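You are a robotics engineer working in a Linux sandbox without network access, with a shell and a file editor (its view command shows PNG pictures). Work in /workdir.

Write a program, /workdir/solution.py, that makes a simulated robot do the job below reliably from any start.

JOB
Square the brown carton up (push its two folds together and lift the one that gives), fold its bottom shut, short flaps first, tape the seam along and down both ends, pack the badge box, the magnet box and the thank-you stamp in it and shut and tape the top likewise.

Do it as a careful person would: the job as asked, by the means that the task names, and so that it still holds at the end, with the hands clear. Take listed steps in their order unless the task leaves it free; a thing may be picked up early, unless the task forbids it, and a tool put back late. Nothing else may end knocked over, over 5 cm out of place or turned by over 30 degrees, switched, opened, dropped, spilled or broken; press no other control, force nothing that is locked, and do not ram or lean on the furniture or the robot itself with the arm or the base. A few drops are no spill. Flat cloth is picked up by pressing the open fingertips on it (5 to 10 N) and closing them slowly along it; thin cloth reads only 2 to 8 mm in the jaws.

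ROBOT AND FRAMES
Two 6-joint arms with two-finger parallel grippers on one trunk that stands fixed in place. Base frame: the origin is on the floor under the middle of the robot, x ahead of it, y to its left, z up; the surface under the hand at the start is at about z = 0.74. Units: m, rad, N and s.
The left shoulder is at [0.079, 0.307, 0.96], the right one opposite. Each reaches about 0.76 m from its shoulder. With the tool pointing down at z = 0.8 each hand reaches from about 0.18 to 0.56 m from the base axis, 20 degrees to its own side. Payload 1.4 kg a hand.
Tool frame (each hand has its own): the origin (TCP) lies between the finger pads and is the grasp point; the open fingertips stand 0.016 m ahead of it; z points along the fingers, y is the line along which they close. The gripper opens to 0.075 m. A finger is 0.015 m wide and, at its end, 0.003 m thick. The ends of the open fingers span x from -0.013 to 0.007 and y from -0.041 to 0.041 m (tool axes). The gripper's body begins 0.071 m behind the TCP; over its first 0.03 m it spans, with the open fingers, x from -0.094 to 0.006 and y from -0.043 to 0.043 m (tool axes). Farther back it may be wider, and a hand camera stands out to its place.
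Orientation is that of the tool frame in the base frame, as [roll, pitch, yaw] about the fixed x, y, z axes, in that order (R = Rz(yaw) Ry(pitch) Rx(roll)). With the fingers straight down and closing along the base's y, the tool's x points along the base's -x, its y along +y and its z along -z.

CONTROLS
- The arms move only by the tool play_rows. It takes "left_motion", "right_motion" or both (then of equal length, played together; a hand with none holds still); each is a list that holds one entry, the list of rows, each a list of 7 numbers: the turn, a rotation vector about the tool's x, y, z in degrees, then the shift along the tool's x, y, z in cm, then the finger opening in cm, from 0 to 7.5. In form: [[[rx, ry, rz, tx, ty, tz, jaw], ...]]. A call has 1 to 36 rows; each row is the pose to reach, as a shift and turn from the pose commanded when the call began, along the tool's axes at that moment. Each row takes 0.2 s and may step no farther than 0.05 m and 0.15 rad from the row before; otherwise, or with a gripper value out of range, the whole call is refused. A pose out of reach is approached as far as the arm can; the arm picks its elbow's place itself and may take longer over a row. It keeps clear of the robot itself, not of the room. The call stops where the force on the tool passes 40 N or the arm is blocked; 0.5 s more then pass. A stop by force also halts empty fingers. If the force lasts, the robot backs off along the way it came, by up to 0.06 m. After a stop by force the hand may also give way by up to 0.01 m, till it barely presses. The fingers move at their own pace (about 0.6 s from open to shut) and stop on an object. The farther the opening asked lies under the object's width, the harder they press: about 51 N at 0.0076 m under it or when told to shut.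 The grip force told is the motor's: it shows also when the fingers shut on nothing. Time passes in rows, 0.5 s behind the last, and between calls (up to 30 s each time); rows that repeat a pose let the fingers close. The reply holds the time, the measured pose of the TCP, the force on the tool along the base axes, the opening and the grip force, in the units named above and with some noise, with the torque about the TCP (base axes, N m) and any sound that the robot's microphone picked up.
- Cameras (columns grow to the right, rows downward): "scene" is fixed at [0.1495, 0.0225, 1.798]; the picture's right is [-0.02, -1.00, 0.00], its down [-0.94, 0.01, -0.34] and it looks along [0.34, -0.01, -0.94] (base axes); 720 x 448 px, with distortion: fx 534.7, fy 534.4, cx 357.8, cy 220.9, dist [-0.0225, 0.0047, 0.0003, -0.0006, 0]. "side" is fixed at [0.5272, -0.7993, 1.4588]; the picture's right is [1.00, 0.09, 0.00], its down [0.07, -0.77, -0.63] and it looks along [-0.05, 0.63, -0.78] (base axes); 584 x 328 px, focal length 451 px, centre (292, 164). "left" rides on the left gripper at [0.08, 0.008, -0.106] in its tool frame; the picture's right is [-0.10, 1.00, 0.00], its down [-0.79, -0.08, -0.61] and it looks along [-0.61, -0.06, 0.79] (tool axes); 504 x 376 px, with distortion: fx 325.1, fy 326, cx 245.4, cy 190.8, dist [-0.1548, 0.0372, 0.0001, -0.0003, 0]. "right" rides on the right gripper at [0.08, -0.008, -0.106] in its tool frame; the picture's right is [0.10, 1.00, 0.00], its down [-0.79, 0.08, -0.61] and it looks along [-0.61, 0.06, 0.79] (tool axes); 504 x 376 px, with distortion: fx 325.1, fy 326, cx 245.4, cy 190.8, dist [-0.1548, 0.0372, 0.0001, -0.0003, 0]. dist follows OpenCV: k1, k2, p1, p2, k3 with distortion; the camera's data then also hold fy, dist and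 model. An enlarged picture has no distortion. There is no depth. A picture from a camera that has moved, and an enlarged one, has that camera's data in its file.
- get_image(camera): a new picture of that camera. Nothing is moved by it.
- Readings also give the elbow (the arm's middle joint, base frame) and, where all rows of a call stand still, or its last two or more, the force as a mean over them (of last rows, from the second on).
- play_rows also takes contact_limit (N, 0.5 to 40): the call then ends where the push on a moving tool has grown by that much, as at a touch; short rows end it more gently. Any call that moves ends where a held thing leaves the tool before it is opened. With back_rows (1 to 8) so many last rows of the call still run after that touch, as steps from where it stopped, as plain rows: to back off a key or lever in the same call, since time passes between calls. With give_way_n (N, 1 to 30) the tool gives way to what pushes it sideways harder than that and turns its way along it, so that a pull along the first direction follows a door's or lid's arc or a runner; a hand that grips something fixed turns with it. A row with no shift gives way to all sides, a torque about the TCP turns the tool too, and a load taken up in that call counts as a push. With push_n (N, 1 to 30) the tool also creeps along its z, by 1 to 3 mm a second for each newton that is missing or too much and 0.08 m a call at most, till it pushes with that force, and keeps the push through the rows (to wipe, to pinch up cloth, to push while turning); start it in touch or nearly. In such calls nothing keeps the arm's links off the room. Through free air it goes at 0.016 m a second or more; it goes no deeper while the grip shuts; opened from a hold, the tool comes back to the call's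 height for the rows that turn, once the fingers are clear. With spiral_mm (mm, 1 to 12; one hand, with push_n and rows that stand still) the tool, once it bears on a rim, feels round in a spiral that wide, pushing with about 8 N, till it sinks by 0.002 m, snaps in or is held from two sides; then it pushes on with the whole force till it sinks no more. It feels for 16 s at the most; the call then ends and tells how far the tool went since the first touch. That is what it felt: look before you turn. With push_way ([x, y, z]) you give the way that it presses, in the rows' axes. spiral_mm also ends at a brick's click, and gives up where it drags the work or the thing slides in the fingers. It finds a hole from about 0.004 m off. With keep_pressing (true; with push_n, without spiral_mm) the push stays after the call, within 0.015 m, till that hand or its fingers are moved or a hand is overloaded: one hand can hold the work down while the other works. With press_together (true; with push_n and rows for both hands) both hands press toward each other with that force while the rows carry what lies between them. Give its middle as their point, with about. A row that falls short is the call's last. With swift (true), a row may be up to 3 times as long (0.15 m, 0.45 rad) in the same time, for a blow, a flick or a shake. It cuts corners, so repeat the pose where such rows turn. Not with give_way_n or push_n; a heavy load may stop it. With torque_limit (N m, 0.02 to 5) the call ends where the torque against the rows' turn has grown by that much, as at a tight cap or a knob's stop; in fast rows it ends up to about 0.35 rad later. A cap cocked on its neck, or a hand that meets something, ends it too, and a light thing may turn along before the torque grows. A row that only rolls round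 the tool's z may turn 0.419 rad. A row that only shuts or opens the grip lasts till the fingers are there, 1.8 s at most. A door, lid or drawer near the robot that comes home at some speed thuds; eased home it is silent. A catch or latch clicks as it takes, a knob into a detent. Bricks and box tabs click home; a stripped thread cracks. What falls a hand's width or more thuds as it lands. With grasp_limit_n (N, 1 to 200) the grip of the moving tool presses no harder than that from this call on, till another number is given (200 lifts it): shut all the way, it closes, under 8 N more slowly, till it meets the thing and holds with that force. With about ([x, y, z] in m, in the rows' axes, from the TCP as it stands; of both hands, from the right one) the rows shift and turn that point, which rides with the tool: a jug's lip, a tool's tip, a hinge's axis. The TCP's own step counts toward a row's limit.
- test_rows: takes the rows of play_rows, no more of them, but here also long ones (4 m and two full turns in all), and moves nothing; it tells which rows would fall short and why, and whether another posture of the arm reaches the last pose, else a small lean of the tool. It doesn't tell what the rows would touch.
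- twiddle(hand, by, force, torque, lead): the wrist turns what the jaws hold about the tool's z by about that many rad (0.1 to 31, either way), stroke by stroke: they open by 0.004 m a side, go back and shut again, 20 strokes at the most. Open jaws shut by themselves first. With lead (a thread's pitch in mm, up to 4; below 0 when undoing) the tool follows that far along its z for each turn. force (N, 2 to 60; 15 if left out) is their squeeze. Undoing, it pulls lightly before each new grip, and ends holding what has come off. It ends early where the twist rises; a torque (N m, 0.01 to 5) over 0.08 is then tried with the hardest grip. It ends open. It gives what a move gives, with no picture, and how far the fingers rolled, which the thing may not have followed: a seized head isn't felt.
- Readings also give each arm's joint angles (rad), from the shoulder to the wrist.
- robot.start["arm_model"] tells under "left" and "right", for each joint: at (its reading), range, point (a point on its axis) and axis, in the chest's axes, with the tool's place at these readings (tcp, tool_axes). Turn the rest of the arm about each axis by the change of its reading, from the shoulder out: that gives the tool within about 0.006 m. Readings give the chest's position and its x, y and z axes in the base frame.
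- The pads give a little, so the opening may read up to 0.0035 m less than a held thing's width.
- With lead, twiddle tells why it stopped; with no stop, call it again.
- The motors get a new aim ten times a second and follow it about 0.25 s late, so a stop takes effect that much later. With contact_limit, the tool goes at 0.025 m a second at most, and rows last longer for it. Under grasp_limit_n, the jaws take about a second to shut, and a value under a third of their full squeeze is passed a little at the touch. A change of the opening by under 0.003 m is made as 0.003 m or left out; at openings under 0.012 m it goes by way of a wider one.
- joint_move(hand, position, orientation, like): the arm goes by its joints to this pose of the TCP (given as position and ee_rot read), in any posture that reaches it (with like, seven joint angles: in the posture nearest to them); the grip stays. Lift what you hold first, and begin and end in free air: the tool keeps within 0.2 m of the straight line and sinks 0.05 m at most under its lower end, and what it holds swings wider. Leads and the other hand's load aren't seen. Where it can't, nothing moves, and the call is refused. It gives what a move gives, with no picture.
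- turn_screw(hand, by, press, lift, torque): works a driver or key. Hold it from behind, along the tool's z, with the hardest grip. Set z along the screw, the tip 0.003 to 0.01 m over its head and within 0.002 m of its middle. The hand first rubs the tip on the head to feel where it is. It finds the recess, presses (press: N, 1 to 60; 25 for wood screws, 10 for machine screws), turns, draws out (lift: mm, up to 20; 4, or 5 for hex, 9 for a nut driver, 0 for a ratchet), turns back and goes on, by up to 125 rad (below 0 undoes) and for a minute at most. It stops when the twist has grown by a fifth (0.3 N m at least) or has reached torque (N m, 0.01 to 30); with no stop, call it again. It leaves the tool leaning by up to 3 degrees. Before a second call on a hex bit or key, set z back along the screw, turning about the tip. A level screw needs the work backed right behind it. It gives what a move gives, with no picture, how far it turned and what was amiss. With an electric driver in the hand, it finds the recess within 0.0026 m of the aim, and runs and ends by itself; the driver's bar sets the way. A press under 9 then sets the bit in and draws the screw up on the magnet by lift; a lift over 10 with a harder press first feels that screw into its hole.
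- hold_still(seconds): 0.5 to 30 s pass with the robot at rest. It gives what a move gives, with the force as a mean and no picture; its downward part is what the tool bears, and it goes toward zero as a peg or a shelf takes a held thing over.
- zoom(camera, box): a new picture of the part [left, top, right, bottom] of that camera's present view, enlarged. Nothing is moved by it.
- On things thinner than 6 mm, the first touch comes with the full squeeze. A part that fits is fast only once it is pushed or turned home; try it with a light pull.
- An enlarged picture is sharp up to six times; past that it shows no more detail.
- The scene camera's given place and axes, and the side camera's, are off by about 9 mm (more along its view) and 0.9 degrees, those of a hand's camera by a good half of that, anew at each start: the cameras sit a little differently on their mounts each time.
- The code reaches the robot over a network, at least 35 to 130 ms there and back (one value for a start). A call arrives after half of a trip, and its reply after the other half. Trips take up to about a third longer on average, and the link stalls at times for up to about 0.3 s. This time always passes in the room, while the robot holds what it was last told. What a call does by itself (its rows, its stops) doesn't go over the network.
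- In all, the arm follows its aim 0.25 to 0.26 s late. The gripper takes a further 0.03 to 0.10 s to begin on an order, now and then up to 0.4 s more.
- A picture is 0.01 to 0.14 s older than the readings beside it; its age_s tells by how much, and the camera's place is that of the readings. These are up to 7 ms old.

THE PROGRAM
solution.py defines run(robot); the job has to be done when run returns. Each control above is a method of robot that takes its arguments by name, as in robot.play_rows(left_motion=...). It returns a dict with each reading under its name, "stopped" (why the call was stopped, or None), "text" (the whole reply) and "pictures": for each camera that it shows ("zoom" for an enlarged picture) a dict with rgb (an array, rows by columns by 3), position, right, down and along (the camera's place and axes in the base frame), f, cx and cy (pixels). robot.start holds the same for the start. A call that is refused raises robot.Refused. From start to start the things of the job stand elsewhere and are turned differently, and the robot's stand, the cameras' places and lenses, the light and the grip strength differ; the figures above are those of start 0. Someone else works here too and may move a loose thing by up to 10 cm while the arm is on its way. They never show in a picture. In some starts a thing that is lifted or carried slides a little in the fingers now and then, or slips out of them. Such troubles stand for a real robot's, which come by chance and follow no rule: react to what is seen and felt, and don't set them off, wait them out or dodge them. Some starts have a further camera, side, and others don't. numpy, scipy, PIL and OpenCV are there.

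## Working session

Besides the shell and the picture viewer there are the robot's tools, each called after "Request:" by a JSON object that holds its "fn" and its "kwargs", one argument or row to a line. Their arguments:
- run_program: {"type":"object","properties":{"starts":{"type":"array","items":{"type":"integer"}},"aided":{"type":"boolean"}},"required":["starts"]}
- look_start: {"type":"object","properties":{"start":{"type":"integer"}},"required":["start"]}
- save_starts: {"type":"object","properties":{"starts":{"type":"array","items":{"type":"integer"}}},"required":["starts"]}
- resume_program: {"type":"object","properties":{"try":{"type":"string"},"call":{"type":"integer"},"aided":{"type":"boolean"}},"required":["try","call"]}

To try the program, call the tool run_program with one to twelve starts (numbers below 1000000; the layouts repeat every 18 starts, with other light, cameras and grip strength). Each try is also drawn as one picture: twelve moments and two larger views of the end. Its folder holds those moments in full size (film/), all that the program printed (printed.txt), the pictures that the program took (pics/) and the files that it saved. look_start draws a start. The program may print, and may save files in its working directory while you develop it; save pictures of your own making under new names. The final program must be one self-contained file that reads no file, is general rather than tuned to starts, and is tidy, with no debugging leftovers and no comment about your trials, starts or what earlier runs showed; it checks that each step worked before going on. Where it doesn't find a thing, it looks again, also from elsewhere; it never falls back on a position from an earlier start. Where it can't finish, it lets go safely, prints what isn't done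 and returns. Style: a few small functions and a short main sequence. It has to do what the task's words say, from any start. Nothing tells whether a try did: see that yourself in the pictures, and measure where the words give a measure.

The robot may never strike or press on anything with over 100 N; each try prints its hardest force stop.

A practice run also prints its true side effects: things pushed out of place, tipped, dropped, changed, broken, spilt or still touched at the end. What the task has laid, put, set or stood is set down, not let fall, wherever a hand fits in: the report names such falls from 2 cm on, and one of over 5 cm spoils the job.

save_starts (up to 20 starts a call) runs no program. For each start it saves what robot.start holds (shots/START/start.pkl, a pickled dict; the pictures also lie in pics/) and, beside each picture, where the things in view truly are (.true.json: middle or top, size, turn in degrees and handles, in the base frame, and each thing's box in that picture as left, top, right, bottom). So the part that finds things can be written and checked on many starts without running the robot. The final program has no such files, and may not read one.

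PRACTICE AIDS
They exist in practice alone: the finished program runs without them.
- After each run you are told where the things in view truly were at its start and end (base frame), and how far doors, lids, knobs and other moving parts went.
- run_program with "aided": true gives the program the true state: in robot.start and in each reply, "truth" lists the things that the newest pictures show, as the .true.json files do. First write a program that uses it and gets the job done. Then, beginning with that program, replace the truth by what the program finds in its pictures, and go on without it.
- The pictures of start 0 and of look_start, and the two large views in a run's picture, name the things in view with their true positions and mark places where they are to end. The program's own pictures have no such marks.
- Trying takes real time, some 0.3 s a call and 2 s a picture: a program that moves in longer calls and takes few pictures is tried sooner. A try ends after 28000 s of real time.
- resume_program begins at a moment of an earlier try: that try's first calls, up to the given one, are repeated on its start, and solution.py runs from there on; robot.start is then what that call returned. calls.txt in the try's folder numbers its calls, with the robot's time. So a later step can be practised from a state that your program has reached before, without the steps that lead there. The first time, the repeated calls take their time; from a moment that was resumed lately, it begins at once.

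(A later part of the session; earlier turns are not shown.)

```bash
cd /workdir && cat src/2_see.py src/3_look.py
```

```text
# ---- seeing

CORNERS = np.array([[i, j, k] for i in (-1, 1) for j in (-1, 1) for k in (-1, 1)]) / 2
EDGES = np.array([(a, a | b) for a in range(8) for b in (1, 2, 4) if not a & b])
SCENE_DOUBT = np.r_[[0.01] * 3, [0.012] * 3]


def ramp(value, low, high):
    return np.clip((value - low) / (high - low), 0, 1).astype(np.float32)


class View:
    """A picture without distortion, its camera's pose, and its colours relative to the table's."""

    def __init__(self, picture, table=None):
        self.K = np.array([[picture['f'], 0, picture['cx']], [0, picture.get('fy', picture['f']), picture['cy']],
                           [0, 0, 1]])
        rgb = np.ascontiguousarray(picture['rgb'])
        if picture.get('dist') is not None:
            rgb = cv2.undistort(rgb, self.K, np.array(picture['dist'], float))
        u, _, v = np.linalg.svd(np.column_stack([picture['right'], picture['down'], picture['along']]))
        self.p, self.R = self.given = np.array(picture['position'], float), u @ v
        self.arm = None
        image = cv2.GaussianBlur(rgb.astype(np.float32), (0, 0), 0.8) + 4
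        self.light = image.mean(2)
        warm = np.log(image[..., 0] / image[..., 2])
        green = np.log(image[..., 1] / np.sqrt(image[..., 0] * image[..., 2]))
        if table is None:
            plain = (self.light > 50) & (np.abs(green) < 0.1) & (warm > -0.6)
            plain &= warm < np.percentile(warm[plain], 3) + 0.09
            table = np.median(warm[plain]), np.median(green[plain])
        self.table, self.warm, self.green = table, warm - table[0], green - table[1]

    def mask(self, colour):
        """How well each pixel fits a colour, from 0 to 1."""
        warm, green = self.warm, self.green
        if colour == 'table':
            return ramp(warm, 0.15, 0.09) * ramp(warm, -0.25, -0.15) * ramp(np.abs(green), 0.11, 0.08)
        if colour == 'brown':
            return ramp(warm, 0.42, 0.56) * ramp(np.abs(green), 0.25, 0.18)
        if colour == 'pink':
            return ramp(green, -0.1, -0.18)
        if colour == 'teal':
            return ramp(green, 0.09, 0.16) * ramp(warm, 0.15, 0)
        return np.maximum(self.mask('brown'), self.mask('teal'))

    def ride_on(self, arm):
        p, R = arm.chain(arm.read)[:2]
        self.arm, self.q, self.wrench = arm, arm.read, arm.aim.wrench
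        self.mount = R.T @ (self.given[0] - p), R.T @ self.given[1]
        self.p, self.R = self.placed(arm.error)

    def placed(self, error):
        """The camera's true pose if the scene camera, or the arm it rides on, has this error."""
        if self.arm is None:
            return self.given[0] + error[:3], turn(error[3:]) @ self.given[1]
        p, R = self.arm.actual(self.q, self.wrench, error)
        return p + R @ (self.mount[0] + error[18:21]), R @ turn(error[21:]) @ self.mount[1]

    def project(self, points, pose=None):
        p, R = pose or (self.p, self.R)
        ahead = (points - p) @ R
        return ahead[..., :2] / np.maximum(ahead[..., 2:], 0.01) * self.K[[0, 1], [0, 1]] + self.K[:2, 2]


def sample(image, pixels):
    pixels = pixels.astype(np.float32)
    return cv2.remap(image, pixels[..., 0], pixels[..., 1], cv2.INTER_LINEAR, borderValue=0)


def cuboid(centre, R, size):
    return centre + (CORNERS * size) @ R.T


def paint(shape, corners):
    """A mask of the boxes whose corners lie at these pixels."""
    mask = np.zeros(shape, np.uint8)
    for box in corners:
        cv2.fillConvexPoly(mask, cv2.convexHull(np.clip(box * 16, -2e6, 2e6).astype(np.int32)), 1, shift=4)
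    return mask


def search(view, shape, colour, near, span, yaws, cell=0.003):
    """Slides the outline of shape(x, y, yaw) over a top view; returns the best score (2 at most) and its x, y, yaw."""
    boxes = shape(near[0], near[1], 0)
    level = (boxes[..., 2].max() + TABLE) / 2
    half = int((np.linalg.norm(boxes[..., :2] - near[:2], axis=2).max() + boxes[..., 2].max() - TABLE) / cell) + 6
    steps = np.arange(-half - int(span / cell), half + int(span / cell) + 1) * cell
    grid = np.dstack([*np.meshgrid(near[0] + steps, near[1] + steps), np.full((len(steps),) * 2, level)])
    pixels = view.project(grid)
    table = sample(view.mask('table'), pixels)
    thing = cv2.morphologyEx(sample(view.mask(colour), pixels), cv2.MORPH_CLOSE, np.ones((13, 13))) * (1 - table)
    best = -np.inf, None
    for yaw in yaws:
        rays = shape(near[0], near[1], yaw) - view.p
        flat = view.p[:2] + rays[..., :2] * (level - view.p[2]) / rays[..., 2:]
        inside = paint((2 * half + 1,) * 2, (flat - near[:2]) / cell + half)
        ring = cv2.dilate(inside, np.ones((9, 9), np.uint8)) - inside
        template = (inside / inside.sum() - ring / ring.sum()).astype(np.float32)
        _, score, _, at = cv2.minMaxLoc(cv2.matchTemplate(thing - table, template, cv2.TM_CCORR))
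        if score > best[0]:
            best = score, np.r_[near[:2] + steps[np.array(at) + half], yaw]
    return best


def outline(view, boxes, pose, gap):
    """Points on the boxes' outline in the picture: which they are, their pixels and their outward normals."""
    corners = view.project(boxes, pose)
    height, width = view.warm.shape
    covered = paint((2 * height, 2 * width), 2 * corners + 0.5)
    counts = np.ceil(np.linalg.norm(boxes[:, EDGES[:, 0]] - boxes[:, EDGES[:, 1]], axis=2) / gap - 0.6).astype(int).ravel()
    edge = np.repeat(np.arange(counts.size), counts)
    share = (np.arange(edge.size) - np.repeat(np.cumsum(counts) - counts, counts) + 0.5) / counts[edge]
    box, (start, end) = edge // 12, EDGES[edge % 12].T
    pixels = view.project(on_edges(boxes, box, start, end, share), pose)
    normals = (corners[box, end] - corners[box, start])[:, ::-1] * [1, -1]
    normals /= np.linalg.norm(normals, axis=1)[:, None] + 1e-9
    normals *= np.sign(((pixels - corners[box].mean(1)) * normals).sum(1))[:, None]
    keep = np.einsum('nkc,nc->nk', corners[box] - pixels[:, None], normals).max(1) < 0.05
    keep &= (pixels > 3).all(1) & (pixels < [width - 4, height - 4]).all(1)
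    for distance in (1, 4):
        beyond = np.round(2 * (pixels + distance * normals) + 0.5).astype(int)
        keep &= covered[np.clip(beyond[:, 1], 0, 2 * height - 1), np.clip(beyond[:, 0], 0, 2 * width - 1)] == 0
    return [part[keep] for part in (box, start, end, share)], pixels[keep], normals[keep]


def on_edges(boxes, box, start, end, share):
    return boxes[box, start] + share[:, None] * (boxes[box, end] - boxes[box, start])


def find_edges(thing, table, pixels, normals, reach):
    """Where the thing gives way to bare table, along each normal; and whether it does."""
    steps = np.arange(-int(reach) - 5, int(reach) + 6.0)
    inner, outer = (sample(mask, pixels[:, None] + steps[:, None] * normals[:, None]) for mask in (thing, table))
    inner, outer = (np.lib.stride_tricks.sliding_window_view(line, 11, 1) for line in (inner, outer))
    score = np.minimum(inner[..., :4].mean(2), outer[..., 7:].mean(2))
    best, each = np.argmax(score - 0.15 * np.abs(steps[5:-5]) / reach, 1), np.arange(len(pixels))
    offsets = steps[5:-5][best] + (inner - outer)[each, best].sum(1) / 2
    return pixels + offsets[:, None] * normals, score[each, best] > 0.5


Fit = namedtuple('Fit', 'x doubt seen matched')


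def fit(views, shape, colour, guess, doubt, reaches=(0.02, 0.012, 0.006, 0.004, 0.003), poses=None, gap=0.007):
    """Fits the boxes shape(*x) to the outline in the views; with poses(x), all of x but three moves the cameras."""
    guess, doubt, count = np.array(guess, float), np.array(doubt, float), 3 if poses else len(guess)
    poses = poses or (lambda x: [(view.p, view.R) for view in views])
    masks, x = [(view.mask(colour), view.mask('table')) for view in views], guess
    for reach in reaches:
        boxes, edges, total = shape(*x[:count]), [], 0
        for view, mask, pose in zip(views, masks, poses(x)):
            scale = norm(boxes.mean((0, 1)) - pose[0]) / view.K[0, 0]
            which, pixels, normals = outline(view, boxes, pose, gap)
            found, good = find_edges(*mask, pixels, normals, max(3, reach / scale)) if len(pixels) else (pixels, [])
            edges.append(([part[good] for part in which], found[good], scale * normals[good]))
            total += len(pixels)

        def misses(x):
            boxes = shape(*x[:count])
            return np.concatenate([((view.project(on_edges(boxes, *which), pose) - found) * normals).sum(1)
                                   for view, pose, (which, found, normals) in zip(views, poses(x), edges)])

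        miss, change = misses(x), np.zeros(len(x))
        slopes = np.column_stack([(misses(x + 1e-3 * step) - miss) / 1e-3 for step in np.diag(doubt)])
        for spread in np.geomspace(reach, reach / 4, 5):
            weights = 1 / (1 + ((miss + slopes @ change) / spread) ** 2) ** 2 / max(reach / 3, 0.002) ** 2
            certainty = slopes.T @ (weights[:, None] * slopes) + np.eye(len(x))
            change = np.linalg.solve(certainty, -slopes.T @ (weights * miss) - (x - guess) / doubt)
        x = x + change * doubt
    good = int((np.abs(miss + slopes @ change) < 0.002).sum())
    return Fit(x, doubt * np.sqrt(np.diag(np.linalg.inv(certainty))), good / max(total, 1), good / max(len(miss), 1))


# ---- the shapes of the things

LENGTH, WIDTH, FLAP, CARD = 0.22, 0.15, 0.075, 0.0035
LONG_WALL, SHORT_WALL = 0.101, 0.094
STRAIGHT = (0, 0, 0, 0)
FLAT = 2 * DEG
Item = namedtuple('Item', 'name colour size')
MAGNET = Item('magnet box', 'teal', (0.085, 0.045, 0.035))
BADGE = Item('badge box', 'pink', (0.075, 0.05, 0.03))
STAMP = Item('thank-you stamp', 'brown', (0.06, 0.04, 0.025))
ITEMS = MAGNET, BADGE, STAMP


def carton(centre, R, corner=90 * DEG, lower=STRAIGHT, upper=STRAIGHT):
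    """Walls and flaps as boxes. R's columns run along, across and up it; flaps go by walls +x, -x, +y, -y."""
    across, boxes = heading(corner), []
    walls = ((LENGTH / 2 * X, across, cross(across, Z), WIDTH, SHORT_WALL),
             (-LENGTH / 2 * X, across, cross(Z, across), WIDTH, SHORT_WALL),
             (WIDTH / 2 * across, X, Y, LENGTH, LONG_WALL), (-WIDTH / 2 * across, X, -Y, LENGTH, LONG_WALL))
    for (middle, along, out, width, height), *folds in zip(walls, lower, upper):
        middle = middle + CARD / 2 * out
        boxes.append(cuboid(middle, np.column_stack([along, out, Z]), (width, CARD, height)))
        for end, fold in zip((-Z, Z), folds):
            flap = end * np.cos(fold) - out * np.sin(fold)
            boxes.append(cuboid(middle + end * height / 2 + 0.038 * flap,
                                np.column_stack([along, cross(flap, along), flap]), (width - 0.007, CARD, FLAP)))
    return centre + np.array(boxes) @ R.T


def lying_carton(x, y, yaw, corner=FLAT):
    """The carton on its long wall; yaw points from its bottom to its top."""
    up = heading(yaw)
    centre = np.array([x, y, TABLE + CARD + WIDTH / 2 * np.sin(corner)])
    return carton(centre, np.column_stack([cross(up, Z), Z, up]), corner)


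def item_shape(item):
    return lambda x, y, yaw: cuboid([x, y, TABLE + item.size[2] / 2], turn(yaw * Z), item.size)[None]


# ---- finding things, and finding out how the arms and cameras are off

CAMERA = np.array([0.08, 0, -0.106])
GAZE = frame([-0.42, 0, 0.91], Y)
MIDDLE = np.array([0.4, -0.1, TABLE])


def gaze(target, eye, roll):
    """The aim that has the hand's camera at eye and target in its picture, above the fingers."""
    towards = unit(target - eye)
    R = turn(roll * DEG * towards) @ frame(towards, cross(Z, towards + 0.3 * X)) @ GAZE.T
    return Aim(eye - R @ CAMERA, R)


def survey_aims(arm, target, count=9):
    """Safe poses that show target, as different from each other as the joints allow."""
    random, aims, joints = np.random.default_rng(0), [], []
    for _ in range(1500):
        eye = np.array([random.uniform(0.15, 0.45), arm.side * random.uniform(-0.15, 0.35), random.uniform(0.95, 1.15)])
        aim = gaze(target, eye, random.uniform(-150, 150))
        hand = aim.p + np.vstack([HAND_OUTLINE, TIP]) @ aim.R.T
        if hand[:, 0].max() < 0.5 and hand[:, 2].min() > 0.87 and (arm.side * hand[:, 1]).min() > -0.17 \
                and aim.p[0] > 0.22 and norm((aim.p - arm.shoulder)[:2]) > 0.2 and arm.ease([aim]) > 0.1:
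            aims.append(aim)
            joints.append(arm.motors(aim)[0] * [1, 1, 1, 1, 2, 1])
    joints = np.array(joints)
    distances = np.array([norm(aim.p - target) for aim in aims])
    chosen = [int(np.argmin(distances))]
    while len(chosen) < count:
        apart = np.linalg.norm(joints[:, None] - joints[chosen], axis=2).min(1)
        chosen.append(int(np.argmax(apart / distances)))
    return [aims[i] for i in sorted(chosen, key=lambda i: joints[i][5])]


def spot(view, shape, colour, near, span, yaws, least=1.15):
    """The x, y and yaw of a thing within span of near, or None if the view does not show it."""
    score, place = search(view, shape, colour, near, span, yaws)
    if score < least:
        return None
    found = fit([view], shape, colour, place, [0.01, 0.01, 0.15], (0.012, 0.008, 0.005, 0.003), gap=0.005)
    return found.x if found.seen > 0.3 else None


def views_around(rig, arm):
    """The scene camera's view, and then views from a hand's camera over its side of the table."""
    rig.rest()
    yield rig.overview()
    for x, y in ((0.4, 0.4), (0.35, 0.1), (0.6, 0.2), (0.45, 0.6), (0.22, 0.1), (0.55, -0.1)):
        target = np.array([x, arm.side * y, TABLE])
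        eye = np.array([0.25, arm.side * (0.12 + 0.6 * y), 1.18])
        rig.travel({arm: arm.easiest([gaze(target, eye, roll)] for roll in (0, 30, -30))[0]}, hold=1)
        yield rig.look(arm)


def find(rig, arm, name, spotter):
    """Looks for a thing, from one place after the other."""
    for view in views_around(rig, arm):
        place = spotter(view)
        if place is not None:
            return place
    raise Trouble(f'the {name} is nowhere to be seen')


def slot_darkness(view, x, y, yaw):
    """How dark the slots between the upper flaps are, if the flat carton lies this way round."""
    along, across = np.meshgrid(np.r_[-0.115:-0.06:0.005, 0.06:0.115:0.005], np.arange(-0.012, 0.012, 0.001))
    up = heading(yaw)
    points = [x, y, TABLE + 0.01] + along[..., None] * up + (0.035 + across[..., None]) * cross(Z, up)
    light = sample(view.light, view.project(points)) + 1
    return np.median(1 - light.min(0) / np.median(light, 0))


def spot_flat(view):
    place = spot(view, lying_carton, 'brown', MIDDLE, 0.35, np.arange(-90, 90, 5) * DEG, least=1.0)
    if place is None:
        return None
    yaw = max((place[2], wrap(place[2] + np.pi)), key=lambda yaw: slot_darkness(view, *place[:2], yaw))
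    return np.r_[place[:2], yaw]


def find_flat(rig):
    """The flat carton's x, y and yaw, and an enlarged view of it."""
    place = find(rig, rig.right, 'carton', spot_flat)
    rig.rest()
    view = rig.overview(on_table(place), 0.55)
    return fit([view], lying_carton, 'brown', place, [0.02, 0.02, 0.1]).x, view


def on_table(place, height=0.0):
    return np.array([place[0], place[1], TABLE + height])


def survey(rig, arm, target):
    views = []
    for aim in survey_aims(arm, target):
        try:
            rig.swing(arm, aim)
        except rig.robot.Refused:
            continue
        rig.go(arm, aim, hold=0)
        views.append(rig.look(arm))
    rig.swing(arm, arm.home)
    return views


def calibrate(rig):
    """Looks at the flat carton from many sides and works out how the arms and cameras differ from their readings."""
    for arm in rig.arms:
        rig.swing(arm, arm.home)
    place, view = find_flat(rig)
    views = [view] + survey(rig, rig.left, on_table(place)) + survey(rig, rig.right, on_table(place))
    later = fit([rig.overview(on_table(place), 0.55)], lying_carton, 'brown', place, [0.02, 0.02, 0.1])
    check(later.seen > 0.4 and norm((later.x - place) * [1, 1, 0.2]) < 0.002, 'the carton moved while it was measured')

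    def errors(x):
        return dict(zip((None, rig.left, rig.right), np.split(x[3:], [6, 6 + len(ARM_DOUBT)])))

    found = fit(views, lying_carton, 'brown', np.r_[place, np.zeros(6 + 2 * len(ARM_DOUBT))],
                np.r_[0.03, 0.03, 0.1, SCENE_DOUBT, ARM_DOUBT, ARM_DOUBT],
                (0.05, 0.04, 0.03, 0.02, 0.012, 0.006, 0.004, 0.003),
                lambda x: [view.placed(errors(x)[view.arm]) for view in views])
    note('cal', found, views=views, poses=[view.placed(errors(found.x)[view.arm]) for view in views])  #dev
    check(found.matched > 0.6 and found.seen > 0.3, 'the cameras do not agree on where the carton is')
    rig.scene_error, rig.left.error, rig.right.error = errors(found.x).values()
    rig.places['carton'] = found.x[:3]
    for arm in rig.arms:
        rig.swing(arm, arm.home)
```

```bash
cd /workdir && cat src/4_items.py src/5_square.py src/6_stand.py src/7_fold.py
```

```text
# ---- the three things to pack

OPEN = 0.075
GENTLE = 15
ASIDE = 0.3


def spot_item(item, view, near=np.array([0.45, 0.15]), span=0.35):
    return spot(view, item_shape(item), item.colour, near, span, np.arange(-90, 90, 10) * DEG)


def grasps(place, ways):
    """For each lean, sideways lean and twist in ways: a pose to look from, and the grasp of an item."""
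    for forward, sideways, twist in ways:
        for yaw in sorted((place[2], place[2] + np.pi), key=lambda yaw: -np.cos(yaw)):
            along = heading(yaw + twist * DEG)
            R = turn(sideways * DEG * along) @ frame(lean(along, forward), cross(Z, along))
            p = on_table(place, 0.023 + 0.0004 * abs(sideways))
            yield [Aim(p - R @ [-0.025, 0, 0.1], R, OPEN), Aim(p, R)]


def plan_grasp(rig, item, upright, place):
    """The arm and its aims for taking an item: squarely with the left hand if it can, else in any way that holds."""
    ways = [(forward, 0, 0) for forward in ((0,) if upright else (0, 10, 20, 30, -10))]
    plan = rig.left.easiest(grasps(place, ways), 0.1, 0.04, above=0.04)
    if plan:
        return rig.left, plan
    twists = (0, 20, -20, 90) if item.size[0] < 0.065 else (0, 20, -20)
    ways = sorted(((forward, sideways, twist) for forward in range(0, 60, 10) for sideways in (0, 15, -15)
                   for twist in twists), key=lambda way: way[0] + 2 * abs(way[1]) + 2 * abs(wrap(way[2], 90)))
    for least in (0.05, -0.02):
        for arm in rig.arms:
            plan = arm.easiest(grasps(place, ways), 0.1, least, above=0.005)
            if plan:
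                return arm, plan
    raise Trouble(f'the {item.name} is out of reach')


def reach_for(rig, name, searcher, spotter, planner):
    """Brings open fingers round a thing, looking at it from close by first; returns the arm and where the thing lies."""
    place = rig.places.pop(name, None)
    for _ in range(5):
        place = find(rig, searcher, name, spotter) if place is None else place
        arm, (above, grasp) = planner(place)
        rig.travel({**{other: other.home for other in rig.arms}, arm: above}, hold=1)
        expected, place = place, spotter(rig.look(arm), place, 0.13)
        note('item', name, place)  #dev
        if place is not None and norm((place - expected)[:2]) < 0.02 and abs(wrap(place[2] - expected[2], np.pi)) < 0.15:
            R = turn(wrap(place[2] - expected[2], np.pi) * Z)
            grasp = Aim(on_table(place) + R @ (grasp.p - on_table(expected)), R @ grasp.R, OPEN)
            rig.go(arm, grasp._replace(p=grasp.p + 0.04 * Z), grasp, step=0.02)
            return arm, place
    raise Trouble(f'the {name} could not be taken')


def take(rig, item, upright=False):
    """Takes an item; returns the arm that holds it and where it lies."""
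    arm, place = reach_for(rig, item.name, rig.left, partial(spot_item, item), partial(plan_grasp, rig, item, upright))
    rig.grip([arm], 0, rows=5, grasp_limit_n=GENTLE)
    check(0.018 < arm.gap < 0.07, f'the {item.name} is not in the fingers')
    return arm, place


def let_go(rig, arm, jaw):
    rig.grip([arm], jaw, grasp_limit_n=200)
    rig.shift({arm: 0.08 * Z})


def free_spots(rig):
    """Places with room for an item, those well to the left first."""
    others = [rig.places[item.name][:2] for item in ITEMS if item.name in rig.places]
    x, y, yaw = rig.places['carton']
    spots = [np.array([x, y]) for y in (0.325, 0.37, 0.25, 0.18, 0.11, 0.04, -0.02) for x in np.arange(0.28, 0.53, 0.02)]
    return [spot for spot in spots if all(norm(spot - other) > 0.098 for other in others)
            and (np.abs((spot - [x, y]) @ turn(yaw * Z)[:2, :2]) > [0.185, 0.24]).any()]


def set_aside(rig, item, arm, place):
    """Sets the item in the hand down as far out of the carton's way as the arm can."""
    held, yaw = arm.aim, wrap(place[2], np.pi)
    down, = arm.easiest(([Aim(on_table(spot, held.p[2] - TABLE + 0.002), turn(by * Z) @ held.R)]
                         for spot in free_spots(rig) for by in (-yaw, np.pi - yaw, -yaw / 2)), 0.05, above=0.005)
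    rig.go(arm, Aim(held.p + 0.045 * Z, held.R), Aim(down.p + 0.045 * Z, down.R), swing=0.14, hold=0)
    check(arm.gap > 0.018, f'the {item.name} slipped from the fingers')
    rig.go(arm, down, step=0.012)
    let_go(rig, arm, OPEN)
    rig.places[item.name] = np.r_[down.p[:2], yaw + turn_of(down.R @ held.R.T)[2]]


def clear_table(rig):
    """Makes room for the carton."""
    rig.rest()
    view = rig.overview()
    for item in ITEMS:
        place = spot_item(item, view)
        rig.places[item.name] = find(rig, rig.left, item.name, partial(spot_item, item)) if place is None else place
    for item in sorted(ITEMS, key=lambda item: norm(rig.places[item.name][:2] - [0.3, ASIDE])):
        for _ in range(3):
            x, y, _ = rig.places[item.name]
            if y < ASIDE or not 0.27 < x < 0.53:
                set_aside(rig, item, *take(rig, item))


# ---- squaring the carton up

FLAT_PLACE = np.array([0.385, -0.07, 0.0])


def centre_flat(rig):
    """Slides the flat carton between the arms with a fingertip of each, its bottom towards the robot."""
    for _ in range(9):
        place = find_flat(rig)[0]
        note('flat', place)  #dev
        if (np.abs(place - FLAT_PLACE) < [0.018, 0.025, 5 * DEG]).all():
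            rig.places['carton'] = place
            return
        swing = np.clip(-place[2], -40 * DEG, 40 * DEG)
        goal = on_table(FLAT_PLACE) - 0.045 * X * (abs(place[2]) > 35 * DEG)

        def fingers(share, height, force=0):
            middle = on_table(place) + (goal - on_table(place)) * share + height * Z
            across = cross(Z, heading(swing * (share - 0.5)))
            push = force * (0.4 * (share > 0) * unit(goal - on_table(place)) - Z)
            return {arm: touch(middle + 0.105 * arm.side * across, frame(lean(X - arm.side * Y, 20), Y), push, 0)
                    for arm in rig.arms}

        rig.travel(fingers(0, 0.09))
        rig.move([fingers(0, 0.014), fingers(0, 0.008, 3.5)], step=0.02, rows=2)
        rig.move([fingers(share, 0.008, 3.5) for share in (0.25, 0.5, 0.75, 1)], step=0.015, hold=2)
        rig.move([fingers(1, 0.08)], hold=0)
    raise Trouble('the flat carton could not be brought between the arms')



def find_lying(rig, corner):
    """The x, y and yaw of the carton on its side, and the angle of its corners."""
    x, y, yaw = rig.places['carton'][:3]
    rig.rest()
    view = rig.overview(np.array([x, y, TABLE + 0.06]), 0.62)
    fits = []
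    for angle in {corner, *np.radians([2, 35, 65, 90, 110])}:
        place = search(view, lambda *place: lying_carton(*place, angle), 'brown', np.array([x, y]), 0.14,
                       yaw + np.arange(-30, 31, 5) * DEG)[1]
        fits.append(fit([view], lying_carton, 'brown', np.r_[place, angle], [0.02, 0.02, 0.1, 0.2]))
    best = max(fits, key=lambda found: found.seen)
    note('lying', best.x, best.seen, sorted(round(f.seen, 2) for f in fits))  #dev
    check(best.seen > 0.4, 'the carton does not lie as it should')
    rig.places['carton'] = best.x[:3]
    return best.x


def bend_corners(rig, place):
    """Pushes the two folds together, lifts the right one and bends the corners as far as they go."""
    *_, yaw, corner = place
    up, left = heading(yaw), cross(Z, heading(yaw))
    pivot = on_table(place, CARD) + (WIDTH / 2 * np.cos(corner) - LENGTH / 2) * left
    level = np.zeros(2)

    def fingers(angle, force, gap=0.0, above=0.0, down=(0, 0)):
        wall_angle = min(angle, 106 * DEG)
        wall, floor = turn(-wall_angle * up) @ -left, turn((angle - wall_angle) * up) @ left
        upright = np.clip(angle - 0.35, 0, 1)
        tips = np.outer(level + above, Z) + pivot + [
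            (LENGTH + 0.001 + 0.004 * upright + gap) * floor + 0.006 * upright * wall,
            (WIDTH + 0.001 - 0.013 * upright) * wall - (0.004 * upright + gap) * left - 0.009 * Z]
        push = force * unit(tips[1] - tips[0])
        return {rig.left: touch(tips[0], frame(lean(-left, 45) + 0.3 * upright * up, left),
                                push - down[0] * Z, 0, TIP - 0.0025 * Y),
                rig.right: touch(tips[1], frame(lean(left, 4 + 4 * upright) + 0.15 * upright * up, left),
                                 -push - down[1] * Z, 0, TIP + 0.0025 * Y)}

    rig.travel(fingers(corner, 0, 0.03, 0.1))
    rig.move([fingers(corner, 0, 0.015, 0.015)], step=0.02)
    if corner > 15 * DEG:
        rig.move([fingers(corner, 0, 0.012, 0.003), fingers(corner, 0, 0.002)], step=0.005)
    else:
        rig.move([fingers(FLAT, 0, 0.012, 0.003), fingers(FLAT, 0, 0.012, -0.002, (3, 3))], rows=2, hold=2)
        level += [arm.pose()[0][2] - arm.aim.p[2] - 0.002 for arm in rig.arms]
        note('level', level)  #dev
        rig.move([fingers(FLAT, 0, 0.01, 0, (2, 0)), fingers(FLAT, 1, 0.002, 0, (2, 0)), fingers(FLAT, 7, down=(2.5, 0))],
                 rows=3, hold=2)
        rig.move([fingers(8 * DEG, 10, down=(2.5, -0.7)), fingers(9 * DEG, 18, down=(2.5, -0.7))], rows=3, hold=2)
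        span = norm(rig.left.point() - rig.right.point())
        rig.move([fingers(16 * DEG, 18, down=(2, 0)), fingers(30 * DEG, 14, down=(1, 0))], step=0.008)
        note('span', span - norm(rig.left.point() - rig.right.point()))  #dev
        if span - norm(rig.left.point() - rig.right.point()) < 0.005:
            rig.move([fingers(corner, 8), fingers(corner, 0, 0.01)], step=0.01)
            raise Trouble('the folds did not give')
    rig.move([fingers(angle * DEG, np.interp(angle, [35, 50, 70, 105], [9, 6, 4, 2]))
              for angle in range(42, 147, 8) if angle * DEG > corner + 0.05], step=0.012, hold=5)
    rig.move([fingers(angle * DEG, 1.5) for angle in range(138, 105, -8)]
             + [fingers(95 * DEG, 0), fingers(80 * DEG, 0, 0.015)], step=0.012, hold=0)
    rig.shift({arm: 0.04 * arm.side * left + 0.04 * Z for arm in rig.arms})


def square(rig):
    """Opens the carton, and bends its corners past square until they spring back to just that."""
    place = find_lying(rig, FLAT)
    for _ in range(4):
        if place[3] < 85 * DEG:
            bend_corners(rig, place)
            place = find_lying(rig, 85 * DEG)
    check(place[3] > 75 * DEG, 'the carton does not stay square')


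# ---- standing the carton up and moving it

WORK_PLACE = np.array([0.355, -0.06, 16 * DEG])
SAG = 12 * DEG


class Box:
    """The standing carton: the middle of its rim, and its directions along and across the seam."""

    def __init__(self, place, rim, flaps=STRAIGHT):
        self.place, self.flaps = place, flaps
        self.c, self.u, self.v = np.array([place[0], place[1], rim]), heading(place[2]), heading(place[2] + np.pi / 2)

    def at(self, u, v, z):
        return self.c + u * self.u + v * self.v + z * Z


def rim_height(upright):
    return TABLE + LONG_WALL + (CARD if upright else FLAP + 0.0005)


def standing_carton(upright):
    """The carton on its closed bottom, or else on its top flaps, which may sway."""
    def shape(x, y, yaw, corner=90 * DEG, sway=0.0, *flaps):
        height = rim_height(upright) - LONG_WALL / 2 - (not upright) * FLAP * (1 - np.cos(sway))
        return carton(np.array([x, y, height]), turn(yaw * Z), corner,
                      np.full(4, 90 * DEG) if upright else (0, 0, sway, -sway), flaps or STRAIGHT)
    return shape


def find_box(rig):
    """Measures the standing carton."""
    shape, (x, y, yaw), flaps = standing_carton(rig.upright), rig.places['carton'], np.radians(rig.flaps)
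    rig.rest()
    view = rig.overview(np.array([x, y, TABLE + 0.1]), 0.55)
    place = search(view, lambda *place: shape(*place, 90 * DEG, 0, *flaps), 'brown', np.array([x, y]), 0.13,
                   yaw + np.arange(-32, 33, 4) * DEG)[1]
    found = fit([view], shape, 'brown', np.r_[place, 90 * DEG, 0, flaps], [0.02, 0.02, 0.1, 0.1, 0.05] + [0.1] * 4)
    note('box', found.x, found.seen, found.matched)  #dev
    check(found.seen > 0.25 and found.matched > 0.6, 'the carton does not stand as it should')
    rig.places['carton'] = found.x[:3]
    return Box(found.x[:3], rim_height(rig.upright), found.x[5:])


def follow_box(rig, box):
    """Measures the shut carton again while the hands are on it."""
    guess = np.r_[box.c[:2], box.place[2], 90 * DEG, 0, np.radians([95, 95, 90, 90])]
    found = fit([rig.overview(box.c, 0.5)], standing_carton(rig.upright), 'brown', guess,
                [0.015, 0.012, 0.04, 0.03, 0.1] + [0.01] * 4, (0.035, 0.025, 0.015, 0.008, 0.004, 0.003))
    note('box', found.x, found.seen, found.matched)  #dev
    return Box(found.x[:3], box.c[2]) if found.seen > 0.22 and found.matched > 0.8 else box


def by_flap(box, sag=0.0, lift=0.0):
    """The right hand's aim for holding the carton by its right flap, tipped so far that it hangs level."""
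    R = turn(box.place[2] * Z) @ turn(sag * X)
    return Aim(box.at(0, -(WIDTH + CARD) / 2, lift) + 0.058 * R[:, 2], R @ frame(lean(X, 22), Y))


def set_down(rig):
    """Lowers the carton that hangs from the right hand onto the work place."""
    box = Box(WORK_PLACE, rim_height(rig.upright))
    rig.go(rig.right, by_flap(box, SAG, 0.022), step=0.02, hold=0)
    rig.go(rig.right, by_flap(box, SAG, 0.004), by_flap(box), step=0.006, swing=0.05)
    rig.grip([rig.right], 0.03)
    rig.shift({rig.right: 0.05 * Z})
    rig.places['carton'] = WORK_PLACE


def stand(rig):
    """Tips the carton up onto its top flaps by a bottom flap, and turns it lengthwise."""
    arm, place = rig.right, find_lying(rig, 90 * DEG)
    held = np.array([-LONG_WALL / 2 - 0.058, 0, (WIDTH + CARD) / 2])
    foot = np.array([LONG_WALL / 2 + FLAP, 0, -WIDTH / 2 - CARD])
    start = on_table(place) + turn(place[2] * Z) @ held
    end = by_flap(Box(WORK_PLACE, TABLE), SAG).p

    def tipped(share):
        yaw, pitch = place[2] + (WORK_PLACE[2] - 90 * DEG - place[2]) * share ** 1.5, (28 + 62 * share) * DEG
        height = (turn(pitch * Y) @ (held - foot))[2] + min(0.022, 0.1 * share)
        return Aim(on_table(start + (end - start) * [share ** 2, share, 0], height),
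                   turn(yaw * Z) @ turn((pitch + SAG * share) * Y) @ frame(heading(22 * DEG), -Z))

    pinch = Aim(on_table(start, 0.18) + 0.008 * heading(place[2]), tipped(0).R, OPEN)
    before = pinch._replace(p=pinch.p - 0.055 * pinch.R[:, 2] * [1, 1, 0])
    rig.travel({arm: before._replace(p=before.p + 0.12 * Z)})
    rig.go(arm, before, pinch, step=0.02)
    rig.grip([arm], 0)
    check(arm.gap > 0.001, 'the flap is not in the fingers')
    rig.go(arm, *map(tipped, np.linspace(0, 1, 13)[1:]), step=0.015, swing=0.07, hold=0)
    note('hang', rig.overview() and box_line())  #dev
    set_down(rig)


def bring_to_work_place(rig, slack=1.0):
    """Carries the standing carton by a flap until it is where both arms can work on it."""
    for _ in range(4):
        box = find_box(rig)
        if (np.abs(box.place - WORK_PLACE) < slack * np.array([0.012, 0.012, 3.5 * DEG])).all():
            return box
        pinch = by_flap(box, box.flaps[3] * -1)._replace(jaw=0.05)
        rig.travel({rig.right: pinch._replace(p=pinch.p + 0.07 * Z)})
        rig.go(rig.right, pinch, step=0.02)
        rig.grip([rig.right], 0)
        check(rig.right.gap > 0.001, 'the flap is not in the fingers')
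        rig.go(rig.right, by_flap(box, SAG, 0.004), by_flap(box, SAG, 0.022), step=0.01, swing=0.05, hold=0)
        note('hang', rig.overview() and box_line())  #dev
        set_down(rig)
    raise Trouble('the carton could not be brought to its place')


# ---- folding the flaps

def fold_short_flaps(rig):
    """Bends both short flaps in and pinches them against their walls, so that they stay down."""
    box = bring_to_work_place(rig)

    def hands(inward, height, torque=0.0, jaw=0.055):
        """The inner fingertips, so far in from the short walls and above the rim."""
        tip, leg = np.interp(height, [-0.026, 0.055, 0.095], [24, 35, 47]), {}
        for arm in rig.arms:
            out, side = arm.side * box.u, arm.side * box.v
            point = box.c + (0.1375 - inward) * out + (height - 0.003) * Z + 0.002 * side
            push = -torque / (inward ** 2 + height ** 2) * (height * out + inward * Z)
            leg[arm] = touch(point, frame(lean(-side, tip), cross(side, Z)), push, jaw)
        return leg

    path = [hands(-0.003, 0.055), hands(0.02, 0.052, 0.24), hands(0.035, 0.04, 0.33), hands(0.04, 0.02, 0.33),
            hands(0.04, 0, 0.33), hands(0.036, -0.026, 0.33), hands(0.044, -0.026, 0.17)]
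    rig.travel(hands(-0.025, 0.095))
    rig.move([hands(-0.025, 0.055)])
    rig.move(path, step=0.01)
    note('in', rig.overview() and box_line())  #dev
    for jaw in (0.013, 0.055) * 2:
        rig.grip(rig.arms, jaw, rows=4)
        note('squeezed', rig.overview() and box_line())  #dev
    rig.move([hands(0.036, 0.03), hands(0.02, 0.095)], hold=0)
    rig.flaps[:2] = 95, 95


def crease_long_flap(rig, box, arm, other):
    """Presses a long flap flat with one hand, while the other, open, backs the opposite wall."""
    side, edge = arm.side * box.v, TIP - 0.009 * X
    hinge, brace = box.c + WIDTH / 2 * side, box.c - (WIDTH / 2 + CARD) * side - 0.01 * Z

    def normal(angle):
        return side * np.cos(angle * DEG) + Z * np.sin(angle * DEG)

    def hands(angle, torque=0.0, off=0.0, up=0.0):
        push = -torque / 0.058 * normal(angle - 8)
        point = hinge + 0.061 * normal(angle + 90) + (0.005 + off) * normal(angle) + up * Z
        return {arm: touch(point, frame(lean(-side, 18) + 0.3 * box.u, cross(side, Z)), push, 0, edge),
                other: touch(brace - off * side + up * Z, frame(lean(side, 50), cross(Z, side)), -(push @ side) * side,
                             OPEN, edge)}

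    rig.travel(hands(0, 0, 0.035, 0.04))
    rig.move([hands(0, 0, 0.025), hands(0, 0, 0.008)], step=0.02, hold=0)
    angle, torque = 0, 0.35
    for _ in range(14):
        goal, before = min(max(angle, 0) + 18, 92), angle
        rig.move([hands(goal, torque)], step=0.008, rows=2)
        lever = arm.point(edge) - hinge - (other.point(edge) - brace) @ side * side
        angle = (np.arctan2(-lever @ side, lever[2]) + 0.005 / norm(lever)) / DEG
        note('long', round(goal), round(torque, 2), round(angle), round(1000 * norm(lever - lever @ box.u * box.u)))  #dev
        if angle > 88 or angle > 80 and angle < before + 1.5 and torque > 0.6:
            break
        torque = np.clip(torque + 0.015 * (goal - angle) + 0.05 * (goal == 92), 0.3, 0.9)
    rig.move([hands(min(angle, 70), 0.2, 0.002), hands(min(angle, 45), 0, 0.006), hands(min(angle, 25), 0, 0.025)],
             step=0.02, hold=0)
    check(78 < angle < 104, 'a long flap did not fold')


def fold_long_flaps(rig):
    """Creases both long flaps, so that they stay bent in far enough for one hand to press them shut."""
    for flap, arm, other, slack in ((2, rig.left, rig.right, 1), (3, rig.right, rig.left, 1.6)):
        crease_long_flap(rig, bring_to_work_place(rig, slack), arm, other)
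        rig.flaps[flap] = 45
```

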